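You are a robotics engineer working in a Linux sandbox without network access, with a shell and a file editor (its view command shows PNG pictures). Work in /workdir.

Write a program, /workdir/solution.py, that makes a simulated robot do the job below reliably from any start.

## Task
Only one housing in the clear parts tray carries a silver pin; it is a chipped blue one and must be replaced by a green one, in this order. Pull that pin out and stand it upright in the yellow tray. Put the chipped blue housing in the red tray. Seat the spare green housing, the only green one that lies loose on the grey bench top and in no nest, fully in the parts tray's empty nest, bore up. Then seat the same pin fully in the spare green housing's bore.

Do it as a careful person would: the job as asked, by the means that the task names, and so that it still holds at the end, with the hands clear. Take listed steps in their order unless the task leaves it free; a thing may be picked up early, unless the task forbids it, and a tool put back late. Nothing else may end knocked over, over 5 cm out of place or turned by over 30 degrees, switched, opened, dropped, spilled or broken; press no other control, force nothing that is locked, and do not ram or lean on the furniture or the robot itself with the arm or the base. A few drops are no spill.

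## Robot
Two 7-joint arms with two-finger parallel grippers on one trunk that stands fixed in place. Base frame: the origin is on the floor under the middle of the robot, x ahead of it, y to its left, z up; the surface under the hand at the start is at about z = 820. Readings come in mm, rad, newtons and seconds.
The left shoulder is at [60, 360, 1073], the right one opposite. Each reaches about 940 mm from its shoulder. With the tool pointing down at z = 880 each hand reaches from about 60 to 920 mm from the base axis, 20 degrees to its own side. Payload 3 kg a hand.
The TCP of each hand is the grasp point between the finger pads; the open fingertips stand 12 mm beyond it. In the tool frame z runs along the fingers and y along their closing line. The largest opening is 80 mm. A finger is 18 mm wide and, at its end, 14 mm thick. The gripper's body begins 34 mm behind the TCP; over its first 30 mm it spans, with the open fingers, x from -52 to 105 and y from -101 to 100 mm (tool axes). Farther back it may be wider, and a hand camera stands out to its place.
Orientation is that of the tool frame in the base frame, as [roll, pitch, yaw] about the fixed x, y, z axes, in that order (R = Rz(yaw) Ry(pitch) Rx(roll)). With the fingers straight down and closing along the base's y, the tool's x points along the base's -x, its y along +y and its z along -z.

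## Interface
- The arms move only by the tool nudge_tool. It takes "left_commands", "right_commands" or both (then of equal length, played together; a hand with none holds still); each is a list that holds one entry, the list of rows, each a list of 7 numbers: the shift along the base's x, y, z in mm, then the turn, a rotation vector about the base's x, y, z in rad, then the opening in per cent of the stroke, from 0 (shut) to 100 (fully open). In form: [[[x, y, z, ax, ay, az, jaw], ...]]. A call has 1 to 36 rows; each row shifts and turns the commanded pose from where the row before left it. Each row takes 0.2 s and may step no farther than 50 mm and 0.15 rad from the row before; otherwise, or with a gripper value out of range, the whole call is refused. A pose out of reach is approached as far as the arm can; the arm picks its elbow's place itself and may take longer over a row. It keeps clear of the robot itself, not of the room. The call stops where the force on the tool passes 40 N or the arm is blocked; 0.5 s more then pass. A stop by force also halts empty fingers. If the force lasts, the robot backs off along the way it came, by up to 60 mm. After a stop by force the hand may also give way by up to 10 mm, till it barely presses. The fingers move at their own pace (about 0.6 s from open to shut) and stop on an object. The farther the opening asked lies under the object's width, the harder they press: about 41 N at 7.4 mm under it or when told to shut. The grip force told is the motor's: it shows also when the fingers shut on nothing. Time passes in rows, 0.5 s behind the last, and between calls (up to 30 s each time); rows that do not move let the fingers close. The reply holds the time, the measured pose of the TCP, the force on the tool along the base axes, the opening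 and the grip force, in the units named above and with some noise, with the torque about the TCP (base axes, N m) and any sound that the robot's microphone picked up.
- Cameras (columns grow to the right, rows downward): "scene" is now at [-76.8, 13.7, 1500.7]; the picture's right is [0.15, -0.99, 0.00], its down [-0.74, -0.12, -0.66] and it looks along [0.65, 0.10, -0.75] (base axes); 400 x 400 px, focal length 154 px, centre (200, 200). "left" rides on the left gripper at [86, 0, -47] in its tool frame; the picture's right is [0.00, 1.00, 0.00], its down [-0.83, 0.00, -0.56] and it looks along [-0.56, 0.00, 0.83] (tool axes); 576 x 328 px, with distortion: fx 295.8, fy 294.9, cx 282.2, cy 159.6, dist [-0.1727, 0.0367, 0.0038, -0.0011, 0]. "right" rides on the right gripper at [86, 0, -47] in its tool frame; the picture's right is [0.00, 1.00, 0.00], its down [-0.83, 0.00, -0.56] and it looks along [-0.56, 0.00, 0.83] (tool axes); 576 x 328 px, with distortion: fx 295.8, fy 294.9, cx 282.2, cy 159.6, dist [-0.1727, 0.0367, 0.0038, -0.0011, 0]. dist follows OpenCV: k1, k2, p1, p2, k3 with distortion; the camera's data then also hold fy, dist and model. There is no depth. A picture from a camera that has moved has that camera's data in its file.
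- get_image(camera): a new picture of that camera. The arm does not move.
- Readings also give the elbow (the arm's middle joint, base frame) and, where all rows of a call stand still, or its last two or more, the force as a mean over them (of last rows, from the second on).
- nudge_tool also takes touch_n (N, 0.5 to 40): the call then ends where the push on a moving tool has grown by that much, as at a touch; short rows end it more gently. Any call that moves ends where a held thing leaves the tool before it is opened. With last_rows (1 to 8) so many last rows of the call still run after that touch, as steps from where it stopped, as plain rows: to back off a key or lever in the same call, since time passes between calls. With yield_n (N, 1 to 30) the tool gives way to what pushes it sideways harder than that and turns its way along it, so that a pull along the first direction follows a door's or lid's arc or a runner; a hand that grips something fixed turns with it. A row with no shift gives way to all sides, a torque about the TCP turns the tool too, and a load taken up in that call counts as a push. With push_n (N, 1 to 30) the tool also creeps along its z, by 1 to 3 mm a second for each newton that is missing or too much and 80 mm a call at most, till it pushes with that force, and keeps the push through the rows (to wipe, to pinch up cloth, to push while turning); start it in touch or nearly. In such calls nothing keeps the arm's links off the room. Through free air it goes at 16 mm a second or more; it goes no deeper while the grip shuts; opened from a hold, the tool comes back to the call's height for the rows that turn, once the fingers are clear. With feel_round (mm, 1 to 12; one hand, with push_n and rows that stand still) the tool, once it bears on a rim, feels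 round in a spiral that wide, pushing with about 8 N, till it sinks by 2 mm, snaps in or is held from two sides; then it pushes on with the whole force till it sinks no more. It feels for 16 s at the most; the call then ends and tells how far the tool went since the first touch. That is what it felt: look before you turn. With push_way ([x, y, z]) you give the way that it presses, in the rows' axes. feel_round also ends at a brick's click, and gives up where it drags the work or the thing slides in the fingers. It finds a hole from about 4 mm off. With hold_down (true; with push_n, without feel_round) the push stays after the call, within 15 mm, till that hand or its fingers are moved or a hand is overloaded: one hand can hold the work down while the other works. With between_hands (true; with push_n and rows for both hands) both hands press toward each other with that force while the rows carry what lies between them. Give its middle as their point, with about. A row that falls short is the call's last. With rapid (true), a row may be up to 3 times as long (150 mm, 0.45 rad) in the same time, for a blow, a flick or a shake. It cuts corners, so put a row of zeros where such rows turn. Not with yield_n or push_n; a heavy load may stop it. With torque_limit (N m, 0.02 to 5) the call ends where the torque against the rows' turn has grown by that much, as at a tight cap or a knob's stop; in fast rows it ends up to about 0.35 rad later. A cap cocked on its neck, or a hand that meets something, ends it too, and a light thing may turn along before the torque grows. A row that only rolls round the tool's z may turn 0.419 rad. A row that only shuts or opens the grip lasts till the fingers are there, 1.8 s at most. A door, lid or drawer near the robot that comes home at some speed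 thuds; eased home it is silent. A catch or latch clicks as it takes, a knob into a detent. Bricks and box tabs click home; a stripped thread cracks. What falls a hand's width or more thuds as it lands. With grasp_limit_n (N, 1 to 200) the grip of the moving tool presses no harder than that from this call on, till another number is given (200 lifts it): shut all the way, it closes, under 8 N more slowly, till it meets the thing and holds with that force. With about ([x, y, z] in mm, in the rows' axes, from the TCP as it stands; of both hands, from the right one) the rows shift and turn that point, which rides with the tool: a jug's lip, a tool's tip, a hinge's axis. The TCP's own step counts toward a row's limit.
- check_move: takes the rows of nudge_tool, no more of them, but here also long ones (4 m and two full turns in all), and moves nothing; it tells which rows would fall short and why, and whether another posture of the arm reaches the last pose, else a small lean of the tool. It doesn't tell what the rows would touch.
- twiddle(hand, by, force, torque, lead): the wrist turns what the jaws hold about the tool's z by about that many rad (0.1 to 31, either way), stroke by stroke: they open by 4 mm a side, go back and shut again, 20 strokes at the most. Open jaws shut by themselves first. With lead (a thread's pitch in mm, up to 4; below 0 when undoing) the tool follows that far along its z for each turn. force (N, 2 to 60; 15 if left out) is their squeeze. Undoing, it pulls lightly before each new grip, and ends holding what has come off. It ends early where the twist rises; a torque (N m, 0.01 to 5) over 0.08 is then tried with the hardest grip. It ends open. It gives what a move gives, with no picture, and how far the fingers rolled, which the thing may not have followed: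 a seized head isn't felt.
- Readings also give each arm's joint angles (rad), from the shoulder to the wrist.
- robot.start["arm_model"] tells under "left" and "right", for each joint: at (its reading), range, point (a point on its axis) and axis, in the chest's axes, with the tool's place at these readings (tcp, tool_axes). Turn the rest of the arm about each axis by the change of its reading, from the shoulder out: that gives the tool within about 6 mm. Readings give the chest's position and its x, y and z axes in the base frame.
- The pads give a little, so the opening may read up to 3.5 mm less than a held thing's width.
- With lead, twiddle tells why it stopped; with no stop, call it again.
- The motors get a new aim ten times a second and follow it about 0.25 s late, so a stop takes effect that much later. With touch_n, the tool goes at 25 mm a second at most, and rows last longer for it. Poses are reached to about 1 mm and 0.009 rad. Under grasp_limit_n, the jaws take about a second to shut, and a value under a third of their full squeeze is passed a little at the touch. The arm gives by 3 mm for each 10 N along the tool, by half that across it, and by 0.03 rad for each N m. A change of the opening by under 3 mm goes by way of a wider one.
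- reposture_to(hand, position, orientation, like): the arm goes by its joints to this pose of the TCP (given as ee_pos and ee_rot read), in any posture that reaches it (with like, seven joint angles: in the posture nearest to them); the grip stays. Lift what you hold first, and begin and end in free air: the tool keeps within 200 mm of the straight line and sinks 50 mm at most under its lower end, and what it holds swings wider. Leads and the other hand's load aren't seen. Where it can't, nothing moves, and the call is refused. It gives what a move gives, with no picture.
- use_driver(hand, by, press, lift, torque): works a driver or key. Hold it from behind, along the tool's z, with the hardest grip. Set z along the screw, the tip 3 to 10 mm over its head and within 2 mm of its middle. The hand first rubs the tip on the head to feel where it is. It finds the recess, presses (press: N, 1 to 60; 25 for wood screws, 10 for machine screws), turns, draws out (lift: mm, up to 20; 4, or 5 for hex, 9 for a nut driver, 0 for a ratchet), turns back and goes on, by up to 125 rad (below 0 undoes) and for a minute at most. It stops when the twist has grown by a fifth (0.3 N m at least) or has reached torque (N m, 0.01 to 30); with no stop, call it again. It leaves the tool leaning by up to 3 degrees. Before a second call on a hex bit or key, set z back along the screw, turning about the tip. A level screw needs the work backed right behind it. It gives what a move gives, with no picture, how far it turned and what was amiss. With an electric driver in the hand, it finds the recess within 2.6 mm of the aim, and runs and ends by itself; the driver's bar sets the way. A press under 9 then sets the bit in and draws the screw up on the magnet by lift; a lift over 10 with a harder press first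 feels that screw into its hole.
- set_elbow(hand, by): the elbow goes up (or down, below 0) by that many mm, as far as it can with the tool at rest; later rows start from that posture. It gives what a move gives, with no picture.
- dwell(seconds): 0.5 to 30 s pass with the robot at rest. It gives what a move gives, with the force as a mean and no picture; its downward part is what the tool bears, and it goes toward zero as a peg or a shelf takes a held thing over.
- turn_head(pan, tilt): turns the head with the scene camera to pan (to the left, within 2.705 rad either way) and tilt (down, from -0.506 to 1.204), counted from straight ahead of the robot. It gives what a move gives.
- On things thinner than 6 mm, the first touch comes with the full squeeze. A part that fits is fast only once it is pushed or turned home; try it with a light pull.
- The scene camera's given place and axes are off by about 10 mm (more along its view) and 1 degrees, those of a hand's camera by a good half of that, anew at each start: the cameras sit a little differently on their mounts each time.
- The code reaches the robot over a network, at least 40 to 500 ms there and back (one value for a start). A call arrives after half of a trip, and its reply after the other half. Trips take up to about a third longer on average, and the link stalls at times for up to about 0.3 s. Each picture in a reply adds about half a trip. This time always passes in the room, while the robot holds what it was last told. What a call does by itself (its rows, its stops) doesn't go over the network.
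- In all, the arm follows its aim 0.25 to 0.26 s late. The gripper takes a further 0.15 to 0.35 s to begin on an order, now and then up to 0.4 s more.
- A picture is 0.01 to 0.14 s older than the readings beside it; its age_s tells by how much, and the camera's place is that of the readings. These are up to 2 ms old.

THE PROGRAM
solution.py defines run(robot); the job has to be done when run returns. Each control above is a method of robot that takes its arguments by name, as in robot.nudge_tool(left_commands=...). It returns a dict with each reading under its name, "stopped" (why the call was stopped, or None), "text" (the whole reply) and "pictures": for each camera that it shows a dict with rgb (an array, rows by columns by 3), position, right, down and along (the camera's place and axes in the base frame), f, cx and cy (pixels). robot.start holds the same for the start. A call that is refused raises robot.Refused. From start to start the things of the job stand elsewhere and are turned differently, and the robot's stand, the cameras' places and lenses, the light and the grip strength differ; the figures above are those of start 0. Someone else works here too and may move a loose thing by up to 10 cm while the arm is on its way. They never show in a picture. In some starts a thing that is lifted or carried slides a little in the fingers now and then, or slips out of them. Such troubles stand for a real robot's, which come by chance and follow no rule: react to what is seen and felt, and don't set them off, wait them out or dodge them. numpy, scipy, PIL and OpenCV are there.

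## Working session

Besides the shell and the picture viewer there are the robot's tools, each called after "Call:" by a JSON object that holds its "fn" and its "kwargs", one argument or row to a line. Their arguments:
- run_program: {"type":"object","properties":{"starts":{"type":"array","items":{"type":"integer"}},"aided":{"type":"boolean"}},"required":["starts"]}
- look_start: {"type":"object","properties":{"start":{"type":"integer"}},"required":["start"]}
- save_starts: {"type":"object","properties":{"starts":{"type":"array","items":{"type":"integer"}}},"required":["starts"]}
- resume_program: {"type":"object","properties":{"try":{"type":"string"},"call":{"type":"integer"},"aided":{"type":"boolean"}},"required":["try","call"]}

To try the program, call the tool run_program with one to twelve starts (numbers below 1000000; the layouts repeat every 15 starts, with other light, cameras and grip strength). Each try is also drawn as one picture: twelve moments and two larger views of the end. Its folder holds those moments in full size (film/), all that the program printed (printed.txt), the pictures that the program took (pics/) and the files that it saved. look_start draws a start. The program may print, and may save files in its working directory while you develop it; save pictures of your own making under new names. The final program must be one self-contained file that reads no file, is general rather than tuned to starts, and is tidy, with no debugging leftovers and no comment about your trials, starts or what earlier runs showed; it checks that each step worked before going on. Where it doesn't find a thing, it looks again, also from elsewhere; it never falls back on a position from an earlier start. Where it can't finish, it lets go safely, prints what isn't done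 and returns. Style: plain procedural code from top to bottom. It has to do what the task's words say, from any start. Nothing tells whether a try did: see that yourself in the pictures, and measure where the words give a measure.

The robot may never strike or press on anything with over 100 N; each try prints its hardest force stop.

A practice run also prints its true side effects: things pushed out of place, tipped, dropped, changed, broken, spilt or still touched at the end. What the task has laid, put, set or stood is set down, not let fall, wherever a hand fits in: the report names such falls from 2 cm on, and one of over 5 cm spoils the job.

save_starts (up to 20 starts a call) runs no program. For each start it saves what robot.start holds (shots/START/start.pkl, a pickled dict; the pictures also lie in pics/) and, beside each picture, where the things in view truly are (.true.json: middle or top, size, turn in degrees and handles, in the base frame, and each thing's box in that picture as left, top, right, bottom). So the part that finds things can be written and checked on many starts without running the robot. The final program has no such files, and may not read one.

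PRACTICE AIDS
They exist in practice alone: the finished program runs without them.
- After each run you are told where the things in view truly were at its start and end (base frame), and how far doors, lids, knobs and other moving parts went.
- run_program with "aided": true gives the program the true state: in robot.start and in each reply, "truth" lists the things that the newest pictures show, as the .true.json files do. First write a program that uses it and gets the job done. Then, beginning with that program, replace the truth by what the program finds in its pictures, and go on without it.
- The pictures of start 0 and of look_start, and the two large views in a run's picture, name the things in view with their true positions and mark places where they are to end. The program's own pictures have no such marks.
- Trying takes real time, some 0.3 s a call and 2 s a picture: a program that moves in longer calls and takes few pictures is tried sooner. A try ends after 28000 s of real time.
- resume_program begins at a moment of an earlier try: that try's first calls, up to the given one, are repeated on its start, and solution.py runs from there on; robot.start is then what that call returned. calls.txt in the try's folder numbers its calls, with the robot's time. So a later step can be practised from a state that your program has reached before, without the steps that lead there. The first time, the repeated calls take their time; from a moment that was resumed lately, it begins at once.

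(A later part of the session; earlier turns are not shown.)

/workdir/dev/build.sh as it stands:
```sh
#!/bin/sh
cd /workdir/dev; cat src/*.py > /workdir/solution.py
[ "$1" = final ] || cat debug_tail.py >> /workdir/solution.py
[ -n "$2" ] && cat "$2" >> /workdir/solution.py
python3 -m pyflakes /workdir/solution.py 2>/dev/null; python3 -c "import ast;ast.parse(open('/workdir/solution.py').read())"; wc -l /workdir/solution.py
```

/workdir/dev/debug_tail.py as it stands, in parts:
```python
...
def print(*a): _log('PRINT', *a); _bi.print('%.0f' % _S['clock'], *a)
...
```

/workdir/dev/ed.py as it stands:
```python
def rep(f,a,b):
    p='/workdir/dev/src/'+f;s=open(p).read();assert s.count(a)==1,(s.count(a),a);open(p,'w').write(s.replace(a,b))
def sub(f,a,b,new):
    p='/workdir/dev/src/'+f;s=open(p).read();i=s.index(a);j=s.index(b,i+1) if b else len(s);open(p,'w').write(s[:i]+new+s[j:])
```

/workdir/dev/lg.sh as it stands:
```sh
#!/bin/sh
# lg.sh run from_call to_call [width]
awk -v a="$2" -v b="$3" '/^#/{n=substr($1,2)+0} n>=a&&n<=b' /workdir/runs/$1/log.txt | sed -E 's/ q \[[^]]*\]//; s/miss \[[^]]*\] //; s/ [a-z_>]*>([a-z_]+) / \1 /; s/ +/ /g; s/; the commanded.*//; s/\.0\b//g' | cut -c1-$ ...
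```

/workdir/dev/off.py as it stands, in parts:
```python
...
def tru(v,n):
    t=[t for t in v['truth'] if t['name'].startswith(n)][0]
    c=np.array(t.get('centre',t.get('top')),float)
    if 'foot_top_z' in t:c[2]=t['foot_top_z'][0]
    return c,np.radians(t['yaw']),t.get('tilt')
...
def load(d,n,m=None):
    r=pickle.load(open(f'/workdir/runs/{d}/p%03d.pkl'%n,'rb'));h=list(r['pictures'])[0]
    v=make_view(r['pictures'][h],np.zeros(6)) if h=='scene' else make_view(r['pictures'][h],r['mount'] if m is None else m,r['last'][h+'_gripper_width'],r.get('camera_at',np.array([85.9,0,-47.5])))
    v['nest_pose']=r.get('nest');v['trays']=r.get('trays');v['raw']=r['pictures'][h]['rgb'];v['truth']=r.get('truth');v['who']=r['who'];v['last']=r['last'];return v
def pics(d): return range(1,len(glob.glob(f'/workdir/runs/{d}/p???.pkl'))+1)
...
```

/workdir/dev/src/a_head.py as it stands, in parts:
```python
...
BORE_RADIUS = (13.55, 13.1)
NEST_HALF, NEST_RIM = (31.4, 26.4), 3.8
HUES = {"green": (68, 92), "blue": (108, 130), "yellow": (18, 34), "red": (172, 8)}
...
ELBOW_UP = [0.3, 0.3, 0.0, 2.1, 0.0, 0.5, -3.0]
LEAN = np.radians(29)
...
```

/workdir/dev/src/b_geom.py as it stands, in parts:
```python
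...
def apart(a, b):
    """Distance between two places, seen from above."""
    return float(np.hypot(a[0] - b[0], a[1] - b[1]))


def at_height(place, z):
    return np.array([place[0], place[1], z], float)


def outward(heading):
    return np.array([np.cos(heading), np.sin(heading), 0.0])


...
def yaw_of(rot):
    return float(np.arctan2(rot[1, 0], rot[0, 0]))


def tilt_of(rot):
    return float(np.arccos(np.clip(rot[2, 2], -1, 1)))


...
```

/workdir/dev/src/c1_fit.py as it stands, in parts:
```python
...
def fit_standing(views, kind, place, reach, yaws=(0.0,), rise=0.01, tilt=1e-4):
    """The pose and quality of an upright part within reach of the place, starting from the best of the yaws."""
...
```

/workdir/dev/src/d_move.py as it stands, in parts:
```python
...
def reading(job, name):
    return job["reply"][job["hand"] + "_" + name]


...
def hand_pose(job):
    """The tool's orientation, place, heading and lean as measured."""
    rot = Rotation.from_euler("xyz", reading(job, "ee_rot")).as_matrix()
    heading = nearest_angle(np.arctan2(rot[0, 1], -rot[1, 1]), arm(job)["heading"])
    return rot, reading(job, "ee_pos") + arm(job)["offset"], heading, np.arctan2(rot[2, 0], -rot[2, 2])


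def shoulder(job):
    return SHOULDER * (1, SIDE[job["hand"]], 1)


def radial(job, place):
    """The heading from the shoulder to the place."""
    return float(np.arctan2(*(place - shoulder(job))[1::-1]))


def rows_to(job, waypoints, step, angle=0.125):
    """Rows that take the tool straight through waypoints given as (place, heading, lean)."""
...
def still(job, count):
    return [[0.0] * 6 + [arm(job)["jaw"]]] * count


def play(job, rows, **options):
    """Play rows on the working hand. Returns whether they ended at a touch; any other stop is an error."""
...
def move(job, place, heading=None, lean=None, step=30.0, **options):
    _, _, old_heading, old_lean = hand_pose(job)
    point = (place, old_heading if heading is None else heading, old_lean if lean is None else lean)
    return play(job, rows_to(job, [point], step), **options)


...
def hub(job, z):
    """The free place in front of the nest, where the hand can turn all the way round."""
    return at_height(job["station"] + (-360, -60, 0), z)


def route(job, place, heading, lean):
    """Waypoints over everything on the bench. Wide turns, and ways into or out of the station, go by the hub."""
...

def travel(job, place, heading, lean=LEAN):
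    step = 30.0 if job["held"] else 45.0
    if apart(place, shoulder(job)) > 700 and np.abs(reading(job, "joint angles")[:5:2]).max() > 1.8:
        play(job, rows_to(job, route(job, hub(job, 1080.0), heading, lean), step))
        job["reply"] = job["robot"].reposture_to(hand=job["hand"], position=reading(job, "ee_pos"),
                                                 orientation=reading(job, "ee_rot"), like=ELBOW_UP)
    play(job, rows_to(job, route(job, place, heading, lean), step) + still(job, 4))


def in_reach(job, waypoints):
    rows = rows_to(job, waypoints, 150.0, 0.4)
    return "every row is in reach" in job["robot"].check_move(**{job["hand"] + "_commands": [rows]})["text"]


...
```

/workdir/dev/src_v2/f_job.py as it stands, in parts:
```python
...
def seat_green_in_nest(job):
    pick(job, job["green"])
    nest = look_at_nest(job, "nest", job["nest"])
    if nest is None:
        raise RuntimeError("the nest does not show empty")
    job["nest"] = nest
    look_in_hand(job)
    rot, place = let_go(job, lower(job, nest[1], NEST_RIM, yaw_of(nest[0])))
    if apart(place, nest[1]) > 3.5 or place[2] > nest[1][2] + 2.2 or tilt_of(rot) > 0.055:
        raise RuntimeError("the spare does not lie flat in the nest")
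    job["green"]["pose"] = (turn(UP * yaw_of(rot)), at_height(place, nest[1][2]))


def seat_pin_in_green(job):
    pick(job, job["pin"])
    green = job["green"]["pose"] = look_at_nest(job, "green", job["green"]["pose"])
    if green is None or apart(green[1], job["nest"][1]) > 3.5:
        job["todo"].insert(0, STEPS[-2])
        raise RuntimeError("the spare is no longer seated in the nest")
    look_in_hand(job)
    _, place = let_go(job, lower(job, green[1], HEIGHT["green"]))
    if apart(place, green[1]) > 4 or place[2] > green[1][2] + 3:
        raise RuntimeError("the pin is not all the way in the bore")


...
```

```bash
cd /workdir/dev; python3 - <<'E'
exec(open('off.py').read())
for s in range(31,43):
    d='015_start%d'%s;N=list(pics(d));vs=[load(d,n) for n in N[-2:]]
    c,yaw,t=tru(vs[0],'spare');nest=vs[0]['nest_pose']
    p,q=fit_standing(vs,'green',nest[1],5.0,[yaw_of(nest[0])],3.0,0.05)
    print(s,(p[1]-nest[1]).round(1),(c-nest[1]).round(1),'tilt %.1f q %.2f'%(np.degrees(tilt_of(p[0])),q))
E
```

```text
31 [ 0.2 -1.9  0.1] [-0.5 -0.9 -0.4] tilt 2.0 q 0.49
32 [0.4 0.2 1. ] [2.  0.3 0.5] tilt 2.0 q 0.52
33 [-0.1  2.1  1.2] [0.6 1.1 0.2] tilt 2.4 q 0.47
34 [1.1 0.5 0.7] [1.3 1.1 0.4] tilt 2.6 q 0.44
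35 [ 0.6  1.  -0.1] [1.8 1.1 0.2] tilt 2.7 q 0.47
36 [ 1.9 -1.7  0.7] [ 2.5 -2.5 -0.1] tilt 1.9 q 0.44
37 [-0.3  2.  -0. ] [1.1 1.8 0.5] tilt 1.8 q 0.44
38 [-0.2  0.7  0.7] [-1.  -0.1  0.1] tilt 1.7 q 0.45
39 [-1.9  1.6  0.1] [-1.1  1.9  0.6] tilt 1.3 q 0.46
40 [ 0.5  1.7 -0.2] [ 0.8  1.1 -0.2] tilt 1.9 q 0.45
41 [1.5 1.8 3.1] [1.8 3.5 0.2] tilt 4.8 q 0.39
42 [-1.7 -1.8 -0.3] [-2.1 -2.4 -0.5] tilt 1.1 q 0.47
```

```bash
cd /workdir/dev; PYTHONPATH=. python3 - <<'E'
from ed import *
rep('a_head.py','NEST_HALF, NEST_RIM = (31.4, 26.4), 3.8','NEST_HALF, NEST_RIM, NEST_PLAY = (31.4, 26.4), 3.8, 5.0')
rep('f_job.py','if apart(place, nest[1]) > 3.5 or','if apart(place, nest[1]) > NEST_PLAY or')
rep('f_job.py','apart(green[1], job["nest"][1]) > 3.5:','apart(green[1], job["nest"][1]) > NEST_PLAY:')
rep('f_job.py','if apart(place, green[1]) > 4 or place[2] > green[1][2] + 3:','if apart(place, job["nest"][1]) > NEST_PLAY + 1 or place[2] > green[1][2] + 3:')
sub('d_move.py','def travel','def in_reach','''def raise_elbow(job, heading, lean):
    """At the hub, unwind the arm into the posture that reaches farthest."""
    for z in np.linspace(1080.0, 1150.0, 8):
        play(job, rows_to(job, route(job, hub(job, z), heading, lean), 30.0))
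        try:
            job["reply"] = job["robot"].reposture_to(hand=job["hand"], position=reading(job, "ee_pos"),
                                                     orientation=reading(job, "ee_rot"), like=ELBOW_UP)
            return
        except job["robot"].Refused:
            continue
    raise RuntimeError("the arm finds no way to raise its elbow")


def travel(job, place, heading, lean=LEAN):
    if apart(place, shoulder(job)) > 700 and np.abs(reading(job, "joint angles")[:5:2]).max() > 1.8:
        raise_elbow(job, heading, lean)
    play(job, rows_to(job, route(job, place, heading, lean), 30.0 if job["held"] else 45.0) + still(job, 4))


''')
E
grep -h -c reposture_to /workdir/runs/015_*/log.txt | tr '\n' ' '; grep -h -B1 -A1 reposture_to /workdir/runs/015_start3[1246]/log.txt | sed -E 's/miss \[[^]]*\] //; s/ [a-z_>]*>([a-z_]+) / \1 /; s/ +/ /g; s/F \[[^]]*\]//' | cut -c1-170; ./lg.sh 015_start34 72 100 140
```

```text
1 1 1 1 3 1 1 0 1 0 1 1 #85 165.0 look_down_on l 11 [ 510.6 18.7 1080.2] h-19.2 l29.0  w 39.9 q [-1. 0.6 1.8 2.3 -1.2 0.9 -2. ] 
#86 reposture_to 
#87 173.2 look_down_on l 17 [827.4 94.4 987.8] h-19.6 l28.7  w 39.9 q [ 0.2 0.7 0.1 1.4 -0.2 0.5 -3.1] 
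--
#74 126.2 look_down_on l 10 [ 511. 67.9 1081.9] h-15.8 l29.0  w 39.5 q [-1.3 0.6 2. 2.4 -1.1 0.8 -2.1] 
#75 reposture_to 
#76 134.5 look_down_on l 17 [826.7 142.9 986.4] h-15.8 l28.7  w 39.5 q [ 0.3 0.7 -0. 1.5 0. 0.5 -3.1] 
--
#96 183.1 look_down_on l 10 [ 512.8 68.9 1081. ] h-16.0 l28.7  w 39.6 q [-1.5 0.4 2.1 2.4 -0.9 0.7 -2.2] 
#97 reposture_to 
#98 191.9 look_down_on l 17 [829.3 142.5 986.5] h-16.3 l29.1  w 39.6 q [ 0.3 0.7 -0. 1.5 0. 0.5 -3.2] 
--
#87 178.9 look_down_on l 10 [ 511.8 68.7 1082.1] h-15.7 l29.1  w 39.4 q [-1.3 0.6 2. 2.4 -1.1 0.8 -2. ] 
#88 reposture_to 
#89 187.5 look_down_on l 17 [828.7 141.2 988.3] h-16.1 l29.3  w 39.4 q [ 0.3 0.7 -0.1 1.5 0.1 0.5 -3.2] 
#72 136.8 set_jaw l 2 [300.7 -97.5 842.3] h-3.4 l29.4 F [0.1, 0.5, -0.2] w 40 
#73 138.3 shut_on l 4 [300. -98.4 873.1] h-3.1 l29.5 F [1.1, 0.9, -0.2] w 40 
#74 141.7 look_down_on l 13 [ 488.8 56.1 1069.4] h-14.6 l28.7 F [0, 1.9, -1.1] w 0.1 13 (left hand): the held thing left the tool; ['heard: 
#75 142.8 look_down_on l 2 [ 487.7 54.3 1074.5] h-14.7 l28.7 F [0.5, -0.2, 0] w 80.1 
PRINT seating the spare housing in the nest: the spare housing slipped out of the fingers
#76 145 look_down_on l 7 [ 463.4 126.5 1020.9] h-17.6 l29 F [-0.1, -0.4, 0] w 80.1 
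#77 PIC 25 look_down_on short[592, 144, 848] y-125 t0 chipp[591, -134, 835] y-127 t0 spare[372, -22, 830] y-86 t0
#78 147.6 look_down_on l 7 [ 425.6 15.9 1023.5] h-17.7 l29 F [-0.2, 0.7, 0.1] w 80.1 
#79 PIC 26 look_down_on short[592, 144, 848] y-125 t0 chipp[591, -134, 835] y-127 t0 spare[372, -22, 830] y-86 t0
 matches green ['0.84 [371.9 -23.3 830. ] t1']
#80 156.1 look_down_on l 8 [344.4 34.1 948.4] h-15.4 l28.9 F [-0.8, 0.4, 0.2] w 80.1 
#81 PIC 27 look_down_on short[592, 144, 848] y-125 t0 chipp[591, -134, 835] y-127 t0 spare[372, -22, 830] y-86 t0
#82 158.9 look_down_on l 9 [316.6 -55.6 945.7] h-15.9 l29.2 F [-0.1, 1, -0.3] w 80.1 
#83 PIC 28 look_down_on short[592, 144, 848] y-125 t0 chipp[591, -134, 835] y-127 t0 spare[372, -22, 830] y-86 t0
 matches green ['0.79 [371.9 -23. 828.7] t0']
#84 check_move every row is in reach
 grasp_heading -0.20889642626407268
#85 168.5 take_standing l 10 [373.4 -22.3 884.2] h-11.9 l28.8 F [0, -0.9, 0.2] w 52.1 
#86 PIC 29 look_again short[592, 144, 848] y-125 t0 chipp[591, -134, 835] y-127 t0 spare[372, -22, 830] y-86 t0
 fit green x1 [371.9 -22.9 820. ] yaw 94.2 tilt 0 q 0.77 
#87 170.1 settle l 2 [371.3 -22.5 867.1] h-11.9 l28.9 F [-0.6, 0.3, 0.1] w 52.1 
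#88 171.7 take_standing l 4 [371.9 -21.6 848.4] h-12 l29.3 F [-0.4, -1, 0.4] w 52.1 
#89 PIC 30 look_again short[592, 144, 848] y-125 t0 chipp[591, -134, 835] y-127 t0 spare[372, -22, 830] y-86 t0
 fit green x1 [371.9 -22.9 820. ] yaw 94.2 tilt 0 q 0.76 
#90 173.2 settle l 1 [372.9 -21.4 846.4] h-12 l28.8 F [-0.7, -0.2, 0.6] w 52.1 
#91 174.2 settle l 1 [371.1 -21.4 848. ] h-12 l29.3 F [0.1, -0.1, 0.3] w 52.1 
#92 175.1 settle l 1 [371.8 -21.7 848.2] h-11.9 l28.8 F [0.1, 0.2, 1.2] w 52.1 
#93 176.6 take_standing l 4 [371.7 -22.8 840.9] h-12.2 l29.2 F [0.9, -1, -0.6] w 52.1 
#94 178.7 set_jaw l 2 [371.6 -22.5 840.7] h-12 l29.1 F [0.2, 0.5, -0.7] w 39.6 
#95 180.4 shut_on l 4 [372. -22. 871.6] h-11.7 l29.2 F [0.9, 0.6, 0.5] w 39.6 
#96 183.1 look_down_on l 10 [ 512.8 68.9 1081. ] h-16 l28.7 F [-0.7, -0.1, -0.3] w 39.6 
#97 reposture_to 
#98 191.9 look_down_on l 17 [829.3 142.5 986.5] h-16.3 l29.1 F [0.4, 0.1, 0.5] w 39.6 
#99 PIC 31 look_down_on short[592, 144, 848] y-125 t0 chipp[591, -134, 835] y-127 t0 spare[830, 142, 976] y-91 t0
 fit nest x1 [870.7 127.9 886.6] yaw 90.2 tilt 0 q 1.00 
#100 PIC 32 look_in_hand short[592, 144, 848] y-125 t0 chipp[591, -134, 835] y-127 t0 spare[830, 142, 976] y-91 t0
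 fit green x1 [829.4 141.3 965.3] yaw 89.2 tilt 0.9 q 0.77 [-10. -0.1 18.3]
```

```bash
cd /workdir/runs; grep -l set_elbow */calls.txt | head; grep -h -B1 -A2 set_elbow 0*/log.txt | cut -c1-200 | head -20; cat ../dev/kin.py | head -40; grep -E "^#" 015_start32/log.txt | grep " q \[" | sed -E 's/miss \[[^]]*\] //; s/ [a-z_>]*>([a-z_]+) / \1 /; s/ +/ /g; s/F \[[^]]*\]//' | sed -n '38,56p' | cut -c1-150
```

```text
import numpy as np,pickle
from scipy.spatial.transform import Rotation as Rot
D=pickle.load(open('/workdir/shots/0/start.pkl','rb'))
CH=np.array([0,0,1073.])
def rv(a,t):
    K=np.array([[0,-a[2],a[1]],[a[2],0,-a[0]],[-a[1],a[0],0]]);return np.eye(3)+np.sin(t)*K+(1-np.cos(t))*K@K
def fk(h,q):
    m=D['arm_model'][h];R=np.eye(3);t=np.zeros(3);P=[];A=[]
    for i in range(7):
        a=np.array(m['axis'][i]);a=a/np.linalg.norm(a);p=np.array(m['point'][i])
        P.append(R@p+t+CH);A.append(R@a)
        Ri=rv(a,q[i]-m['at'][i]);t=t+R@(p-Ri@p);R=R@Ri
    return R@m['tcp']+t+CH,R@np.array(m['tool_axes']).T,np.array(P),np.array(A)
def ik(h,p,R,q0,n=150):
    m=D['arm_model'][h];lo,hi=np.array(m['range']).T;q=np.array(q0,float)
    for _ in range(n):
        t,Rt,P,A=fk(h,q);e=np.r_[(p-t)/300,Rot.from_matrix(R@Rt.T).as_rotvec()]
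        if np.abs(e).max()<1e-4:break
        J=np.vstack([np.cross(A,t-P).T/300,A.T])
        dq=J.T@np.linalg.solve(J@J.T+1e-3*np.eye(6),e);dq*=min(1,.2/np.abs(dq).max())
        q=np.clip(q+dq,lo,hi)
    return q,np.abs(e).max()<2e-3
def tool(psi,th):
    "camera side towards heading psi, fingers leaning th towards it"
    u=np.array([np.cos(psi),np.sin(psi),0]);z=np.array([0,0,1.])
    Z=np.sin(th)*u-np.cos(th)*z;X=np.cos(th)*u+np.sin(th)*z
    return np.column_stack([X,np.cross(Z,X),Z])
if __name__=='__main__':
    np.set_printoptions(precision=2,suppress=True,linewidth=150)
    for h,y in (('left',179),('left',129),('left',79),('left',29),('left',-21),('right',-71),('right',-21)):
        sy=360 if h=='left' else -360
        rad=np.arctan2(y-sy,811)
        for th in (20,25,30,35):
            out=[]
            for d in (-30,-15,0,15,30):
                r=''
                for z in (910,980):
                    R=tool(rad+np.radians(d),np.radians(th));p=np.array([871,y,z])
                    q,ok=ik(h,p,R,[.2,.8,0,1.2,0,2,-2.9])
                    r+=('%.2f'%q[3] if ok else ' -- ')+'/'
#62 113.4 take_standing l 13 [377. 96.8 881.1] h7.0 l29.2  w 52.5 q [-1.4 0.1 2. 2.7 -1.4 0.4 -1. ] 
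#64 114.4 settle l 1 [377.7 93. 868.9] h7.1 l29.2  w 52.5 q [-1.4 -0. 2. 2.7 -1.4 0.3 -1. ] 
#65 115.2 settle l 1 [378.1 95.3 868.1] h6.2 l28.8  w 52.5 q [-1.4 -0. 2. 2.7 -1.4 0.3 -1. ] 
#66 116.6 take_standing l 4 [376.8 94.5 848.3] h7.0 l29.1  w 52.5 q [-1.4 -0.2 2. 2.7 -1.4 0.2 -0.9] 
#68 117.6 settle l 1 [379.1 94.6 848.3] h7.0 l29.1  w 52.5 q [-1.4 -0.2 2. 2.7 -1.4 0.2 -0.9] 
#69 118.4 settle l 1 [377.4 95.7 848.3] h7.0 l29.1  w 52.5 q [-1.4 -0.2 2. 2.7 -1.5 0.2 -0.9] 
#70 119.2 settle l 1 [378. 94.8 847.2] h6.4 l28.6  w 52.5 q [-1.4 -0.2 2. 2.7 -1.4 0.2 -0.9] 
#71 120.4 take_standing l 3 [377.6 94.5 841.5] h7.0 l29.1  w 52.5 q [-1.4 -0.2 2. 2.7 -1.5 0.2 -0.9] 
#72 122.2 set_jaw l 2 [377.6 94.6 841.5] h7.0 l29.1  w 39.5 q [-1.4 -0.2 2. 2.7 -1.5 0.2 -0.9] 
#73 123.6 shut_on l 4 [377.4 95.5 870.5] h6.9 l29.1  w 39.5 q [-1.3 -0. 2. 2.7 -1.4 0.4 -1. ] 
#74 126.2 look_down_on l 10 [ 511. 67.9 1081.9] h-15.8 l29.0  w 39.5 q [-1.3 0.6 2. 2.4 -1.1 0.8 -2.1] 
#76 134.5 look_down_on l 17 [826.7 142.9 986.4] h-15.8 l28.7  w 39.5 q [ 0.3 0.7 -0. 1.5 0. 0.5 -3.1] 
#79 136.4 lower l 4 [871.6 128.4 929.9] h-15.6 l30.2  w 39.5 q [ 0.3 0.9 -0. 1.3 0. 0.5 -3.2] 
#81 137.5 settle l 1 [870.3 128.6 917.7] h-15.7 l29.1  w 39.5 q [ 0.3 0.9 -0. 1.2 0. 0.5 -3.2] 
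#83 138.5 settle l 1 [870.3 129.6 914.7] h-15.7 l29.0  w 39.5 q [ 0.3 0.9 -0. 1.2 0. 0.5 -3.2] 
#84 140.1 press_down l 5 [870.6 129.6 908.6] h-15.7 l29.0  w 39.5 q [ 0.3 0.9 -0. 1.2 0. 0.5 -3.1] 5 (left hand): TOUCH; the commanded pose now 
#86 141.9 set_jaw l 2 [870.4 129.6 908.5] h-15.8 l29.5  w 61.5 q [ 0.3 0.9 -0. 1.3 0. 0.4 -3.1] 
#87 143.3 let_go l 4 [870. 130.1 949. ] h-15.8 l29.5  w 61.5 q [ 0.3 0.9 -0. 1.3 0. 0.5 -3.1] 
#89 145.4 look_down_on l 7 [826.5 139.7 996.3] h-15.7 l29.0  w 61.5 q [ 0.3 0.6 0. 1.5 -0. 0.5 -3.1] 
```

```bash
cd /workdir; sed -n '72,75p' runs/015_start32/calls.txt | cut -c1-150; sed -n '75,78p' runs/015_start41/calls.txt | cut -c1-150; cat > dev/h_elbow.py <<'E'
def run(robot):
    s=robot.start
    hand='left' if s['left_gripper_width']<45 else 'right'
    job = {"robot": robot, "reply": s, "arms": {hand: {"offset": np.zeros(3), "heading": 0.0 if hand=='left' else -1.5, "jaw": 0.0}}, "hand": hand, "held": None, "station": None}
    N=np.array([871,129. if hand=='left' else -71.,887]); h=radial(job,N)
    def say(w): _bi.print(w, np.array(reading(job,'ee_pos')), np.array(reading(job,'joint angles')), np.array(reading(job,'elbow')), round(job['reply']['clock'],1), job['reply']['stopped'])
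    p=hand_pose(job)
    play(job, rows_to(job,[(at_height(p[1],951),p[2],p[3]),(at_height(N+(-360,-60,0),951),h,LEAN)],30.)); say('hub')
    for k in range(3):
        job['reply']=robot.set_elbow(hand=hand,by=300); say('elbow')
    _bi.print([l for l in job['reply']['text'].split('\n') if not l.startswith(('left','right','chest','head','clock'))])
    move(job, at_height(N,987)-45*outward(h),h,LEAN); say('nest')
    move(job, at_height(N,935),h,LEAN); say('low')
E
cd dev; ./build.sh dev h_elbow.py
```

```text
72 122.2 s nudge_tool
73 123.6 s nudge_tool
74 126.2 s nudge_tool
75 130.6 s reposture_to
75 121.8 s nudge_tool
76 123.2 s nudge_tool
77 126.8 s nudge_tool
78 127.7 s nudge_tool
1482 /workdir/solution.py
```

Call:
{"fn": "resume_program", "kwargs": {
  "try": "015_start32",
  "call": 73,
  "aided": true
}}

```text
start 32: the program ran to its end; ended at 132 s after 6 calls; force stops 0; side effects: none; picture: runs/016_start32/film.png
truly, at the start (base frame, mm): short aluminium pin middle [871.0, 129.0, 911.0], turned -90.0 degrees; hold tray top [590.0, 145.0, 822.0], turned -90.0 degrees; chipped bearing housing middle [871.0, 129.0, 898.0], turned -90.0 degrees; reject tray middle [590.0, -135.0, 837.0], turned -90.0 degrees; spare bearing housing middle [378.0, 95.0, 830.0], turned -67.0 degrees; middle left green nest top [871.0, 129.0, 887.0], turned -90.0 degrees; bore top [378.0, 95.0, 820.0], turned -47.0 degrees; recipe dial middle [555.0, 317.0, 880.0], turned to -45.0 degrees (shut -45.0, open 45.0); beacon switch middle [555.0, 372.0, 880.0], turned to 90.0 degrees (shut 0.0, open 90.0); inspect button middle [555.0, 262.0, 880.0], slid to -0.0 (shut 0.0, open 4.0); camera switch middle [555.0, 425.0, 880.0], turned to 90.0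 degrees (shut 0.0, open 90.0); aluminium pin middle [533.0, -249.0, 853.0], turned -90.0 degrees; pass tray middle [590.0, 5.0, 837.0], turned -90.0 degrees; aluminium pin middle [637.0, -249.0, 853.0], turned -90.0 degrees; aluminium pin middle [585.0, -301.0, 853.0], turned -90.0 degrees; pin block middle [585.0, -275.0, 832.0], turned 0.0 degrees
truly, at the end (base frame, mm): short aluminium pin middle [590.0, 146.0, 848.0], turned -124.0 degrees; hold tray top [590.0, 145.0, 822.0], turned -90.0 degrees; chipped bearing housing middle [590.0, -134.0, 835.0], turned -124.0 degrees; reject tray middle [590.0, -135.0, 837.0], turned -90.0 degrees; spare bearing housing middle [390.0, 185.0, 830.0], turned -67.0 degrees; middle left green nest top [871.0, 129.0, 887.0], turned -90.0 degrees; bore top [390.0, 185.0, 820.0], turned -47.0 degrees; bearing housing middle [871.0, 49.0, 897.0], turned -90.0 degrees; bearing housing middle [772.0, 129.0, 897.0], turned -91.0 degrees; bearing housing middle [972.0, 129.0, 897.0], turned -89.0 degrees; bearing housing middle [772.0, 48.0, 897.0], turned -90.0 degrees; bearing housing middle [871.0, -32.0, 897.0], turned -90.0 degrees; bearing housing middle [772.0, -31.0, 897.0], turned -90.0 degrees; bearing housing middle [972.0, -31.0, 897.0], turned -90.0 degrees; bearing housing middle [906.0, 374.0, 891.0], turned -85.0 degrees; bearing housing middle [871.0, -136.0, 898.0], turned -90.0 degrees
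truly, parts that move: recipe dial turns from -45 (shut) to 45 (open) degrees: -45 at the start, -45 to -45 on the way, -45 at the end; beacon switch turns from 0 (shut) to 90 (open) degrees: 90 at the start, 90 to 90 on the way, 90 at the end; inspect button slides from 0 (shut) to 4 (open) mm: -0 at the start, -0 to -0 on the way, -0 at the end; camera switch turns from 0 (shut) to 90 (open) degrees: 90 at the start, 90 to 90 on the way, 90 at the end
hub [511.   69.1 951.1] [-1.5 -0.1  2.   2.5 -0.5  0.1 -2.4] [ 129.1  283.7 1385.5] 125.5 None
elbow [511.1  68.7 950.9] [-1.5 -0.1  2.   2.5 -0.5  0.1 -2.4] [ 127.   283.1 1384.5] 126.5 None
elbow [511.1  68.8 950.9] [-1.5 -0.1  2.   2.5 -0.5  0.1 -2.4] [ 127.   283.1 1384.5] 127.4 None
elbow [511.1  68.8 950.9] [-1.5 -0.1  2.   2.5 -0.5  0.1 -2.4] [ 127.   283.1 1384.5] 128.2 None
[]
nest [828.7 141.9 988.2] [-2.4 -0.7  2.6  1.5  0.6  0.6 -3.5] [ 288.   220.7 1260. ] 131.2 None
low [870.5 129.4 935.3] [-2.5 -1.   2.6  1.2  0.7  0.6 -3.5] [ 325.5  211.5 1194.9] 132.3 None
```

```bash
cd /workdir; python3 - <<'E'
import pickle,numpy as np
D=pickle.load(open('/workdir/shots/0/start.pkl','rb'))
print(D['arm_model']['left']['range'])
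E
for f in runs/00[5-8]_*/log.txt runs/00[5-8]_*/printed.txt; do [ -f $f ] && grep -H -E "\[ ?8[67][0-9.]+ .*q \[ ?-?2\.[0-9]" $f | tail -2 | sed -E 's/ +/ /g' | cut -c1-220; done | head -20
```

```text
[[-2.86234, 2.86234], [-1.72788, 1.72788], [-2.86234, 2.86234], [0.10472, 3.03687], [-2.86234, 2.86234], [-0.57596, 3.12414], [-3.64774, 2.07694]]
runs/005_start0/log.txt:91.2 go l [871. 129. 950.] err [ -7.4 -1.4 130.7] [ 9. 31. -60.] q [ 2.8 -1.2 -1.73 1.02 -1.32 1.2 -2.79] F [0.0, -0.3, -0.5] w 0.1 31.7 []
runs/005_start10/log.txt:112.0 go l [871. 129. 950.] err [ 39.4 -21. 16.7] [ 16. 28. -146.] q [-2.72 -1.34 2.48 0.39 0.76 1.04 -3.42] F [-0.4, 0.4, 0.4] w 0.0 16.0 []
runs/005_start3/log.txt:103.4 go r [871. -71. 950.] err [-64.6 27.3 125.4] [-50. 108. 71.] q [ 2.86 -1.25 -1.59 1.1 -1.43 1.36 -2.71] F [-0.5, 0.9, 0.2] w 0.0 33.2 ['stops so far: 1, the hardest at 40 N']
runs/008_start0/log.txt:#85 145.4 seat_green_in_nest>let_go>set_jaw l 2 [870.9 129.1 909.7] miss [-0.1 0. 0. ] h-13.8 l29.8 F [0.1, 0.4, -0.5] w 61.7 q [-2.5 -1. 2.6 1.2 0.7 0.5 -3.4] 
runs/008_start0/log.txt:#86 146.8 seat_green_in_nest>let_go>move l 4 [870.2 129. 949.8] miss [-0.7 -0.1 0.1] h-13.8 l29.8 F [-0.1, -0.2, 0.0] w 61.7 q [-2.5 -1. 2.5 1.2 0.7 0.6 -3.5] 
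runs/008_start9/log.txt:#85 120.0 seat_green_in_nest>let_go>set_jaw l 2 [870.7 28.4 908. ] miss [0. 0. 0.] h-22.3 l29.4 F [-0.8, 0.7, -0.2] w 61.3 q [-2.5 -1.2 2.6 0.9 0.7 0.7 -3.4] 
runs/008_start9/log.txt:#86 121.5 seat_green_in_nest>let_go>move l 4 [870.7 28.4 948.1] miss [0. 0. 0.1] h-22.3 l29.3 F [0.4, 0.3, 0.2] w 61.3 q [-2.4 -1.1 2.5 0.9 0.7 0.7 -3.4] 
```

```bash
cd /workdir/runs; for s in 32 38 40 33; do echo == $s; grep -E "^#" 015_start$s/log.txt | grep " q \[" | grep -E "look_down_on|park|take_standing l [0-9]{2}|take_standing r [0-9]{2}|shut_on [lr] 4|seat_green_in_nest>take_standing [lr]" | sed -E 's/miss \[[^]]*\] //; s/ [a-z_>]*>([a-z_]+) / \1 /; s/ +/ /g; s/F \[[^]]*\] w [0-9.]+//' | awk '{n=substr($1,2)+0} n<82' | cut -c1-120 | grep -vE "\[ ?8[0-9][0-9]\." ; done
```

```text
== 32
#1 4.8 park r 21 [ 398.5 -542.4 1129.2] h-60.0 l-0.1  q [ 0.4 -0.8 -0.7 2.4 -0.5 1.4 -2.2] 
#3 10.7 park l 21 [ 399.7 540.8 1131.1] h60.0 l-0.1  q [ 0.3 -0.7 -0.6 2.4 -0.4 1.3 -2.2] 
#20 45.2 look_down_on l 16 [569.4 191.3 975.3] h-50.2 l29.0  q [-1.3 0.4 1.5 2.5 -0.3 0.2 -3.6] 
#30 57.4 look_down_on l 8 [560.9 179.7 933.4] h-49.8 l29.0  q [-1.1 0.5 1.3 2.5 -0.7 0.2 -3.3] 
#41 73.5 look_down_on l 18 [577.3 -90.1 974. ] h-49.7 l28.9  q [-0.2 0.6 0.9 2. -0.8 0.4 -2.8] 
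#51 85.6 look_down_on l 9 [559.6 -99.1 936.6] h-49.8 l29.0  q [-0.1 0.6 0.8 2. -0.9 0.3 -2.7] 
#53 91.0 look_down_on l 22 [ 315.2 119.3 1020. ] h40.4 l29.0  q [-1.5 0.6 2.5 2.7 -0.9 1.3 -0.9] 
#55 93.1 look_down_on l 7 [ 389.1 30.4 1024.4] h40.3 l29.0  q [-1.3 0.2 2.3 2.4 -0.7 1.1 -1. ] 
#57 100.9 look_down_on l 8 [315.2 105.4 947.4] h38.5 l29.1  q [-1.4 0.4 2.4 2.7 -1. 1.1 -0.8] 
#59 103.4 look_down_on l 9 [370.8 29.8 945. ] h38.1 l28.7  q [-1.3 0.1 2.2 2.5 -0.8 0.9 -1. ] 
#62 113.4 take_standing l 13 [377. 96.8 881.1] h7.0 l29.2  q [-1.4 0.1 2. 2.7 -1.4 0.4 -1. ] 
#66 116.6 take_standing l 4 [376.8 94.5 848.3] h7.0 l29.1  q [-1.4 -0.2 2. 2.7 -1.4 0.2 -0.9] 
#71 120.4 take_standing l 3 [377.6 94.5 841.5] h7.0 l29.1  q [-1.4 -0.2 2. 2.7 -1.5 0.2 -0.9] 
#73 123.6 shut_on l 4 [377.4 95.5 870.5] h6.9 l29.1  q [-1.3 -0. 2. 2.7 -1.4 0.4 -1. ] 
#74 126.2 look_down_on l 10 [ 511. 67.9 1081.9] h-15.8 l29.0  q [-1.3 0.6 2. 2.4 -1.1 0.8 -2.1] 
== 38
#1 4.8 park r 21 [ 399.4 -539.5 1129. ] h-59.9 l-0.0  q [ 0.3 -0.7 -0.6 2.4 -0.4 1.3 -2.2] 
#3 10.8 park l 21 [ 399.5 540.8 1129.8] h60.0 l-0.0  q [ 0.3 -0.7 -0.6 2.4 -0.4 1.3 -2.2] 
#21 47.5 look_down_on l 16 [570.8 237.9 973.1] h-49.7 l28.8  q [-1.5 0.5 1.6 2.5 -0.4 0.3 -3.6] 
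#31 60.0 look_down_on l 9 [559.9 228.3 933.4] h-50.0 l28.8  q [-1.3 0.6 1.4 2.5 -0.8 0.2 -3.3] 
#42 76.0 look_down_on l 18 [576. -49.3 971.9] h-49.7 l29.1  q [-0.3 0.6 1. 2.1 -0.9 0.4 -2.8] 
#52 88.2 look_down_on l 8 [561.9 -49.5 932.8] h-49.7 l29.1  q [-0.2 0.6 0.9 2.1 -1. 0.3 -2.7] 
#54 91.8 look_down_on l 13 [ 450. -26.9 1024.8] h-50.8 l29.0  q [-1.1 0.3 1.8 2.5 -0.7 0.3 -2.8] 
#56 94.0 look_down_on l 7 [ 359.7 -103.9 1016.8] h-50.8 l29.0  q [-1. 0.1 1.9 2.5 -0.6 0.3 -2.6] 
#58 102.1 look_down_on l 8 [431.3 -39. 947.6] h-51.8 l29.1  q [-0.2 0.2 0.9 2.5 -0.7 0. -2.7] 
#60 105.0 look_down_on l 9 [358.3 -94.3 946.4] h-52.0 l28.9  q [ 0. 0.2 0.9 2.5 -0.9 0.1 -2.3] 
#63 120.1 take_standing l 36 [ 419.5 -104.2 883.6] h84.4 l28.8  q [ 1.2 0.6 -0.2 1.7 -0.2 1.2 -0.6] 
#64 121.5 take_standing l 4 [ 419.5 -104.4 883.8] h84.4 l28.8  q [ 1.2 0.6 -0.2 1.7 -0.2 1.2 -0.6] 
#67 124.2 take_standing l 4 [ 422.3 -102.6 848. ] h84.4 l28.8  q [ 1.2 0.6 -0.2 1.7 -0.2 1.2 -0.6] 
#72 128.1 take_standing l 3 [ 422.2 -104.1 841.4] h84.3 l29.3  q [ 1.2 0.7 -0.2 1.7 -0.2 1.2 -0.6] 
#74 130.8 shut_on l 4 [ 421.9 -102.9 871.7] h84.3 l29.3  q [ 1.2 0.6 -0.2 1.7 -0.2 1.2 -0.6] 
== 40
#1 4.9 park r 21 [ 397.5 -539.9 1131. ] h-60.2 l-0.0  q [ 0.2 -0.7 -0.6 2.4 -0.3 1.3 -2.3] 
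#3 11.0 park l 21 [ 398.2 541.1 1130.2] h60.0 l-0.0  q [ 0.1 -0.6 -0.5 2.4 -0.3 1.3 -2.3] 
#5 17.5 look_down_on l 23 [ 776.9 131.9 1068.5] h-17.6 l29.2  q [ 0.5 0.4 -0.2 1.7 0.1 0.5 -3.2] 
#23 51.2 look_down_on l 17 [536.3 169.7 974.7] h-49.8 l29.2  q [-1.4 0.4 1.7 2.6 -0.3 0.2 -3.6] 
#33 64.8 look_down_on l 8 [559.8 179.3 932.2] h-49.6 l29.2  q [-1.1 0.5 1.3 2.5 -0.7 0.1 -3.3] 
#44 83.0 look_down_on l 19 [ 535.6 -107.6 973.6] h-50.0 l28.6  q [-0.1 0.5 0.9 2. -0.9 0.4 -2.7] 
#54 97.2 look_down_on l 9 [560.1 -99.1 933.7] h-49.6 l29.1  q [-0.1 0.6 0.8 2. -0.9 0.3 -2.6] 
#56 103.0 look_down_on l 23 [ 183.9 222.4 1019.5] h43.9 l28.8  q [-1.3 1.3 2.7 3. -0.7 1.8 -0.6] 
#58 105.5 look_down_on l 7 [ 269.5 133.7 1022.6] h44.1 l29.2  q [-1.1 0.9 2.3 2.7 -1. 1.6 -0.6] 
#60 112.9 look_down_on l 8 [215.2 217. 969.3] h47.8 l29.0  q [-1.1 1.4 2.3 3. -1.1 1.9 -0.4] 
#62 115.8 look_down_on l 9 [285.1 156.5 945.4] h47.8 l29.0  q [-1. 1.1 2. 2.8 -1.3 1.8 -0.4] 
#65 130.9 take_standing l 36 [280.6 219.2 914.7] h-169.7 l29.0  q [-1.5 1.1 1.7 2.8 -0.7 1.3 1.3] 
#66 132.7 take_standing l 5 [279.1 218.6 886.3] h-169.8 l28.8  q [-1.5 1.1 1.6 2.8 -0.8 1.3 1.3] 
#69 135.7 take_standing l 4 [280.3 217.6 847.2] h-169.8 l29.0  q [-1.4 1.1 1.5 2.8 -0.9 1.2 1.3] 
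#73 139.4 take_standing l 3 [281. 218.8 840.6] h-169.8 l29.0  q [-1.4 1.1 1.5 2.8 -0.9 1.1 1.3] 
#75 142.9 shut_on l 4 [280.1 219.5 871.2] h-169.8 l29.0  q [-1.5 1.1 1.6 2.8 -0.8 1.2 1.3] 
#76 150.8 look_down_on l 36 [513.3 69.7 952.4] h27.3 l28.8  q [-0.7 1.1 1.6 2.3 -1.6 1.5 -1.1] 
== 33
#1 4.8 park r 21 [ 399.1 -539.7 1131. ] h-60.2 l-0.2  q [ 0.3 -0.7 -0.6 2.4 -0.4 1.3 -2.2] 
#3 10.9 park l 21 [ 399.1 541.5 1130.7] h59.9 l0.1  q [ 0.2 -0.7 -0.6 2.4 -0.4 1.3 -2.3] 
#20 49.0 look_down_on r 24 [394.5 -26.9 972.2] h44.1 l28.6  q [ 1.5 -0.2 -0.9 2.7 -0.8 0.1 -2.5] 
#30 61.6 look_down_on r 8 [368.4 -28.9 934.8] h44.6 l28.8  q [ 1.5 -0.1 -0.9 2.7 -1.2 -0. -2.1] 
#41 81.3 look_down_on r 18 [ 603.8 -316. 974.3] h-50.1 l29.0  q [ 1.7 0.6 -1.5 2.4 0.4 0.5 -2.3] 
#51 95.6 look_down_on r 9 [ 558.9 -296.9 933.5] h-50.1 l29.0  q [ 1.8 0.6 -1.5 2.5 0.4 0.4 -2.2] 
#53 99.0 look_down_on r 12 [ 406.4 -169. 1021.9] h-58.7 l29.2  q [ 2.6 1. -1.9 2.6 0.5 1. -1.9] 
#55 101.2 look_down_on r 7 [ 300.3 -225.6 1021.3] h-58.5 l28.9  q [ 2.9 1.5 -2. 2.9 0.7 1.4 -2.1] 
#57 109.6 look_down_on r 8 [ 363.1 -165.1 949.9] h-55.4 l28.8  q [ 2.6 1.3 -1.7 2.7 0.9 1.1 -2.1] 
#59 111.3 look_down_on r 9 [ 298.2 -210.1 973.2] h-55.2 l29.1  q [ 2.9 1.7 -1.8 2.9 1. 1.5 -2.2] 
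#62 126.6 take_standing r 36 [ 350.5 -225.3 882.9] h171.7 l28.8  q [ 1.9 1.4 -1.6 2.5 1.2 2. -0.5] 
#63 127.4 take_standing r 1 [ 350.5 -225.3 883. ] h171.7 l28.8  q [ 1.9 1.4 -1.6 2.5 1.2 2. -0.5] 
#67 131.0 take_standing r 4 [ 351.2 -227.6 849.2] h171.7 l29.0  q [ 1.9 1.4 -1.5 2.5 1.3 1.8 -0.5] 
#71 134.3 take_standing r 3 [ 350.8 -227.6 840.6] h171.7 l29.0  q [ 1.9 1.4 -1.5 2.5 1.3 1.8 -0.5] 
#73 137.6 shut_on r 4 [ 350.1 -227.7 870.5] h171.7 l29.0  q [ 1.9 1.4 -1.6 2.5 1.2 1.9 -0.5] 
#74 145.4 look_down_on r 36 [ 509.8 -130.7 974.8] h-8.4 l29.0  q [ 2.2 0.9 -1.6 2.5 1.1 0.5 -3.2] 
#75 147.6 look_down_on r 8 [ 510.7 -131. 1080.4] h19.3 l29.0  q [ 2.6 0.6 -2.1 2.5 0.8 0.6 -3.6] 
#77 148.5 look_down_on r 1 [ 510.1 -129.7 1080.2] h19.9 l29.2  q [ 2.6 0.6 -2.1 2.5 0.8 0.5 -3.6] 
#79 149.4 look_down_on r 1 [ 510.6 -130.7 1078.9] h19.7 l29.0  q [ 2.6 0.6 -2.1 2.5 0.8 0.5 -3.6] 
```

```bash
cd /workdir/dev; python3 - <<'E'
s=open('h_elbow.py').read()
s=s.replace("951","965").replace("for k in range(3):","for k in range(1):")
s=s.replace("""    _bi.print([l for""","""    try:
        job['reply']=robot.reposture_to(hand=hand, position=reading(job, "ee_pos"), orientation=reading(job, "ee_rot"), like=ELBOW_UP); say('repost')
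    except robot.Refused as e: _bi.print(e)
    _bi.print([l for""")
open('h_elbow.py','w').write(s)
E
./build.sh dev h_elbow.py
```

```text
1485 /workdir/solution.py
```

Call:
{"fn": "resume_program", "kwargs": {
  "try": "015_start33",
  "call": 73
}}

```text
start 33: the program ran to its end; ended at 151 s after 5 calls; force stops 0; side effects: none; picture: runs/017_start33/film.png
truly, at the start (base frame, mm): short aluminium pin middle [871.0, -71.0, 911.0], turned -90.0 degrees; hold tray top [400.0, 3.0, 822.0], turned -164.0 degrees; chipped bearing housing middle [871.0, -71.0, 898.0], turned -90.0 degrees; reject tray middle [590.0, -335.0, 837.0], turned -90.0 degrees; spare bearing housing middle [350.0, -228.0, 830.0], turned -118.0 degrees; middle left green nest top [871.0, -71.0, 887.0], turned -90.0 degrees; bore top [350.0, -228.0, 820.0], turned -98.0 degrees; recipe dial middle [555.0, 117.0, 880.0], turned to -45.0 degrees (shut -45.0, open 45.0); inspect button middle [555.0, 62.0, 880.0], slid to -0.0 (shut 0.0, open 4.0); beacon switch middle [555.0, 172.0, 880.0], turned to 90.0 degrees (shut 0.0, open 90.0); aluminium pin middle [533.0, -449.0, 853.0], turned -90.0 degrees; camera switch middle [555.0, 225.0, 880.0], turned to 90.0 degrees (shut 0.0, open 90.0); aluminium pin middle [585.0, -501.0, 853.0], turned -90.0 degrees; pin block middle [585.0, -475.0, 832.0], turned 0.0 degrees; aluminium pin middle [637.0, -449.0, 853.0], turned -90.0 degrees; laptop power plug middle [540.0, -597.0, 865.0], turned 90.0 degrees
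truly, at the end (base frame, mm): short aluminium pin middle [401.0, 2.0, 848.0], turned -65.0 degrees; hold tray top [400.0, 3.0, 822.0], turned -164.0 degrees; chipped bearing housing middle [591.0, -334.0, 835.0], turned -160.0 degrees; reject tray middle [590.0, -335.0, 837.0], turned -90.0 degrees; spare bearing housing middle [309.0, -316.0, 830.0], turned -123.0 degrees; middle left green nest top [871.0, -71.0, 887.0], turned -90.0 degrees; bore top [309.0, -316.0, 820.0], turned -103.0 degrees; bearing housing middle [871.0, -151.0, 897.0], turned -90.0 degrees; bearing housing middle [972.0, -71.0, 897.0], turned -89.0 degrees; bearing housing middle [772.0, -71.0, 897.0], turned -91.0 degrees; bearing housing middle [972.0, -151.0, 897.0], turned -90.0 degrees; bearing housing middle [772.0, -151.0, 897.0], turned -90.0 degrees; bearing housing middle [871.0, -231.0, 897.0], turned -90.0 degrees; bearing housing middle [972.0, -231.0, 897.0], turned -90.0 degrees; bearing housing middle [772.0, -231.0, 897.0], turned -90.0 degrees; bearing housing middle [906.0, 174.0, 891.0], turned -85.0 degrees
truly, parts that move: recipe dial turns from -45 (shut) to 45 (open) degrees: -45 at the start, -45 to -45 on the way, -45 at the end; inspect button slides from 0 (shut) to 4 (open) mm: -0 at the start, -0 to -0 on the way, -0 at the end; beacon switch turns from 0 (shut) to 90 (open) degrees: 90 at the start, 90 to 90 on the way, 90 at the end; camera switch turns from 0 (shut) to 90 (open) degrees: 90 at the start, 90 to 90 on the way, 90 at the end
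hub [ 509.4 -132.2  964.7] [ 2.3  0.3 -1.7  2.6  0.9  0.1 -3.7] [  71.6 -251.8 1381.2] 142.0 None
elbow [ 509.4 -132.2  964.8] [ 2.4  0.2 -1.8  2.6  0.7  0.1 -3.5] [  84.6 -270.4 1386. ] 143.1 None
repost [ 509.  -132.7  965.1] [ 0.4 -0.1  0.   2.7 -0.5  0.  -2.6] [ 116.  -337.3 1396. ] 147.2 None
[]
nest [830.2 -87.1 989.2] [ 0.2  0.7  0.2  1.4 -0.2  0.5 -3. ] [ 318.9 -290.6 1254.8] 150.0 None
low [871.8 -69.  932.3] [ 0.3  1.   0.1  1.1 -0.2  0.6 -3.1] [ 353.6 -266.5 1179.2] 151.3 None
```

Call:
{"fn": "resume_program", "kwargs": {
  "try": "015_start41",
  "call": 76
}}

```text
start 41: the program ran to its end; ended at 130 s after 5 calls; force stops 1, the hardest at 58 N; side effects: none; picture: runs/018_start41/film.png
truly, at the start (base frame, mm): short aluminium pin middle [871.0, 179.0, 911.0], turned -90.0 degrees; hold tray top [590.0, 195.0, 822.0], turned -90.0 degrees; chipped bearing housing middle [871.0, 179.0, 898.0], turned -90.0 degrees; reject tray middle [590.0, -85.0, 837.0], turned -90.0 degrees; spare bearing housing middle [339.0, -149.0, 830.0], turned 53.0 degrees; middle left green nest top [871.0, 179.0, 887.0], turned -90.0 degrees; bore top [339.0, -149.0, 820.0], turned 73.0 degrees; aluminium pin middle [533.0, -199.0, 853.0], turned -90.0 degrees; aluminium pin middle [585.0, -251.0, 853.0], turned -90.0 degrees; laptop power plug middle [540.0, -347.0, 865.0], turned 90.0 degrees; inspect button middle [555.0, 312.0, 880.0], slid to -0.0 (shut 0.0, open 4.0); aluminium pin middle [637.0, -199.0, 853.0], turned -90.0 degrees; pin block middle [585.0, -225.0, 832.0], turned 0.0 degrees; recipe dial middle [555.0, 367.0, 880.0], turned to -45.0 degrees (shut -45.0, open 45.0); camera data plug middle [540.0, -433.0,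 877.0], turned 90.0 degrees; bearing housing middle [772.0, -248.0, 898.0], turned -90.0 degrees
truly, at the end (base frame, mm): short aluminium pin middle [591.0, 193.0, 848.0], turned -128.0 degrees; hold tray top [590.0, 195.0, 822.0], turned -90.0 degrees; chipped bearing housing middle [770.0, 135.0, 913.0], turned -88.0 degrees; reject tray middle [590.0, -85.0, 837.0], turned -90.0 degrees; spare bearing housing middle [339.0, -149.0, 830.0], turned 53.0 degrees; middle left green nest top [871.0, 179.0, 887.0], turned -90.0 degrees; bore top [339.0, -149.0, 820.0], turned 73.0 degrees; bearing housing middle [871.0, 99.0, 897.0], turned -90.0 degrees; bearing housing middle [772.0, 98.0, 897.0], turned -90.0 degrees; bearing housing middle [972.0, 99.0, 897.0], turned -90.0 degrees; bearing housing middle [871.0, 18.0, 897.0], turned -90.0 degrees; bearing housing middle [772.0, 180.0, 897.0], turned -91.0 degrees; bearing housing middle [972.0, 179.0, 897.0], turned -89.0 degrees; bearing housing middle [772.0, 19.0, 897.0], turned -91.0 degrees; bearing housing middle [972.0, 19.0, 897.0], turned -90.0 degrees; bearing housing middle [871.0, -86.0, 898.0], turned -90.0 degrees
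truly, parts that move: inspect button slides from 0 (shut) to 4 (open) mm: -0 at the start, -0 to -0 on the way, -0 at the end; recipe dial turns from -45 (shut) to 45 (open) degrees: -45 at the start, -45 to -45 on the way, -45 at the end; beacon switch turns from 0 (shut) to 90 (open) degrees: 90 at the start, 90 to 90 on the way, 90 at the end; camera switch turns from 0 (shut) to 90 (open) degrees: 90 at the start, 90 to 90 on the way, 90 at the end
hub [509.4  68.1 965.6] [-1.  -0.2  1.7  2.6  0.2  0.1 -2.9] [  91.5  256.5 1379.4] 121.0 None
elbow [509.9  68.  965.8] [-1.1 -0.1  1.7  2.5 -0.3  0.1 -2.5] [ 115.9  283.3 1383.3] 122.4 None
repost [510.   68.4 965.8] [ 0.2  0.   0.3  2.5 -0.8  0.2 -2.2] [ 135.5  320.8 1387.9] 126.3 None
['stops so far: 1, the hardest at 58 N']
nest [826.2 141.3 987. ] [-0.   0.7  0.4  1.5 -0.4  0.5 -2.9] [ 318.5  340.6 1266.9] 129.1 None
low [870.9 129.1 933.4] [ 0.   0.9  0.3  1.2 -0.5  0.5 -2.9] [ 359.2  323.3 1201.1] 130.4 None
```

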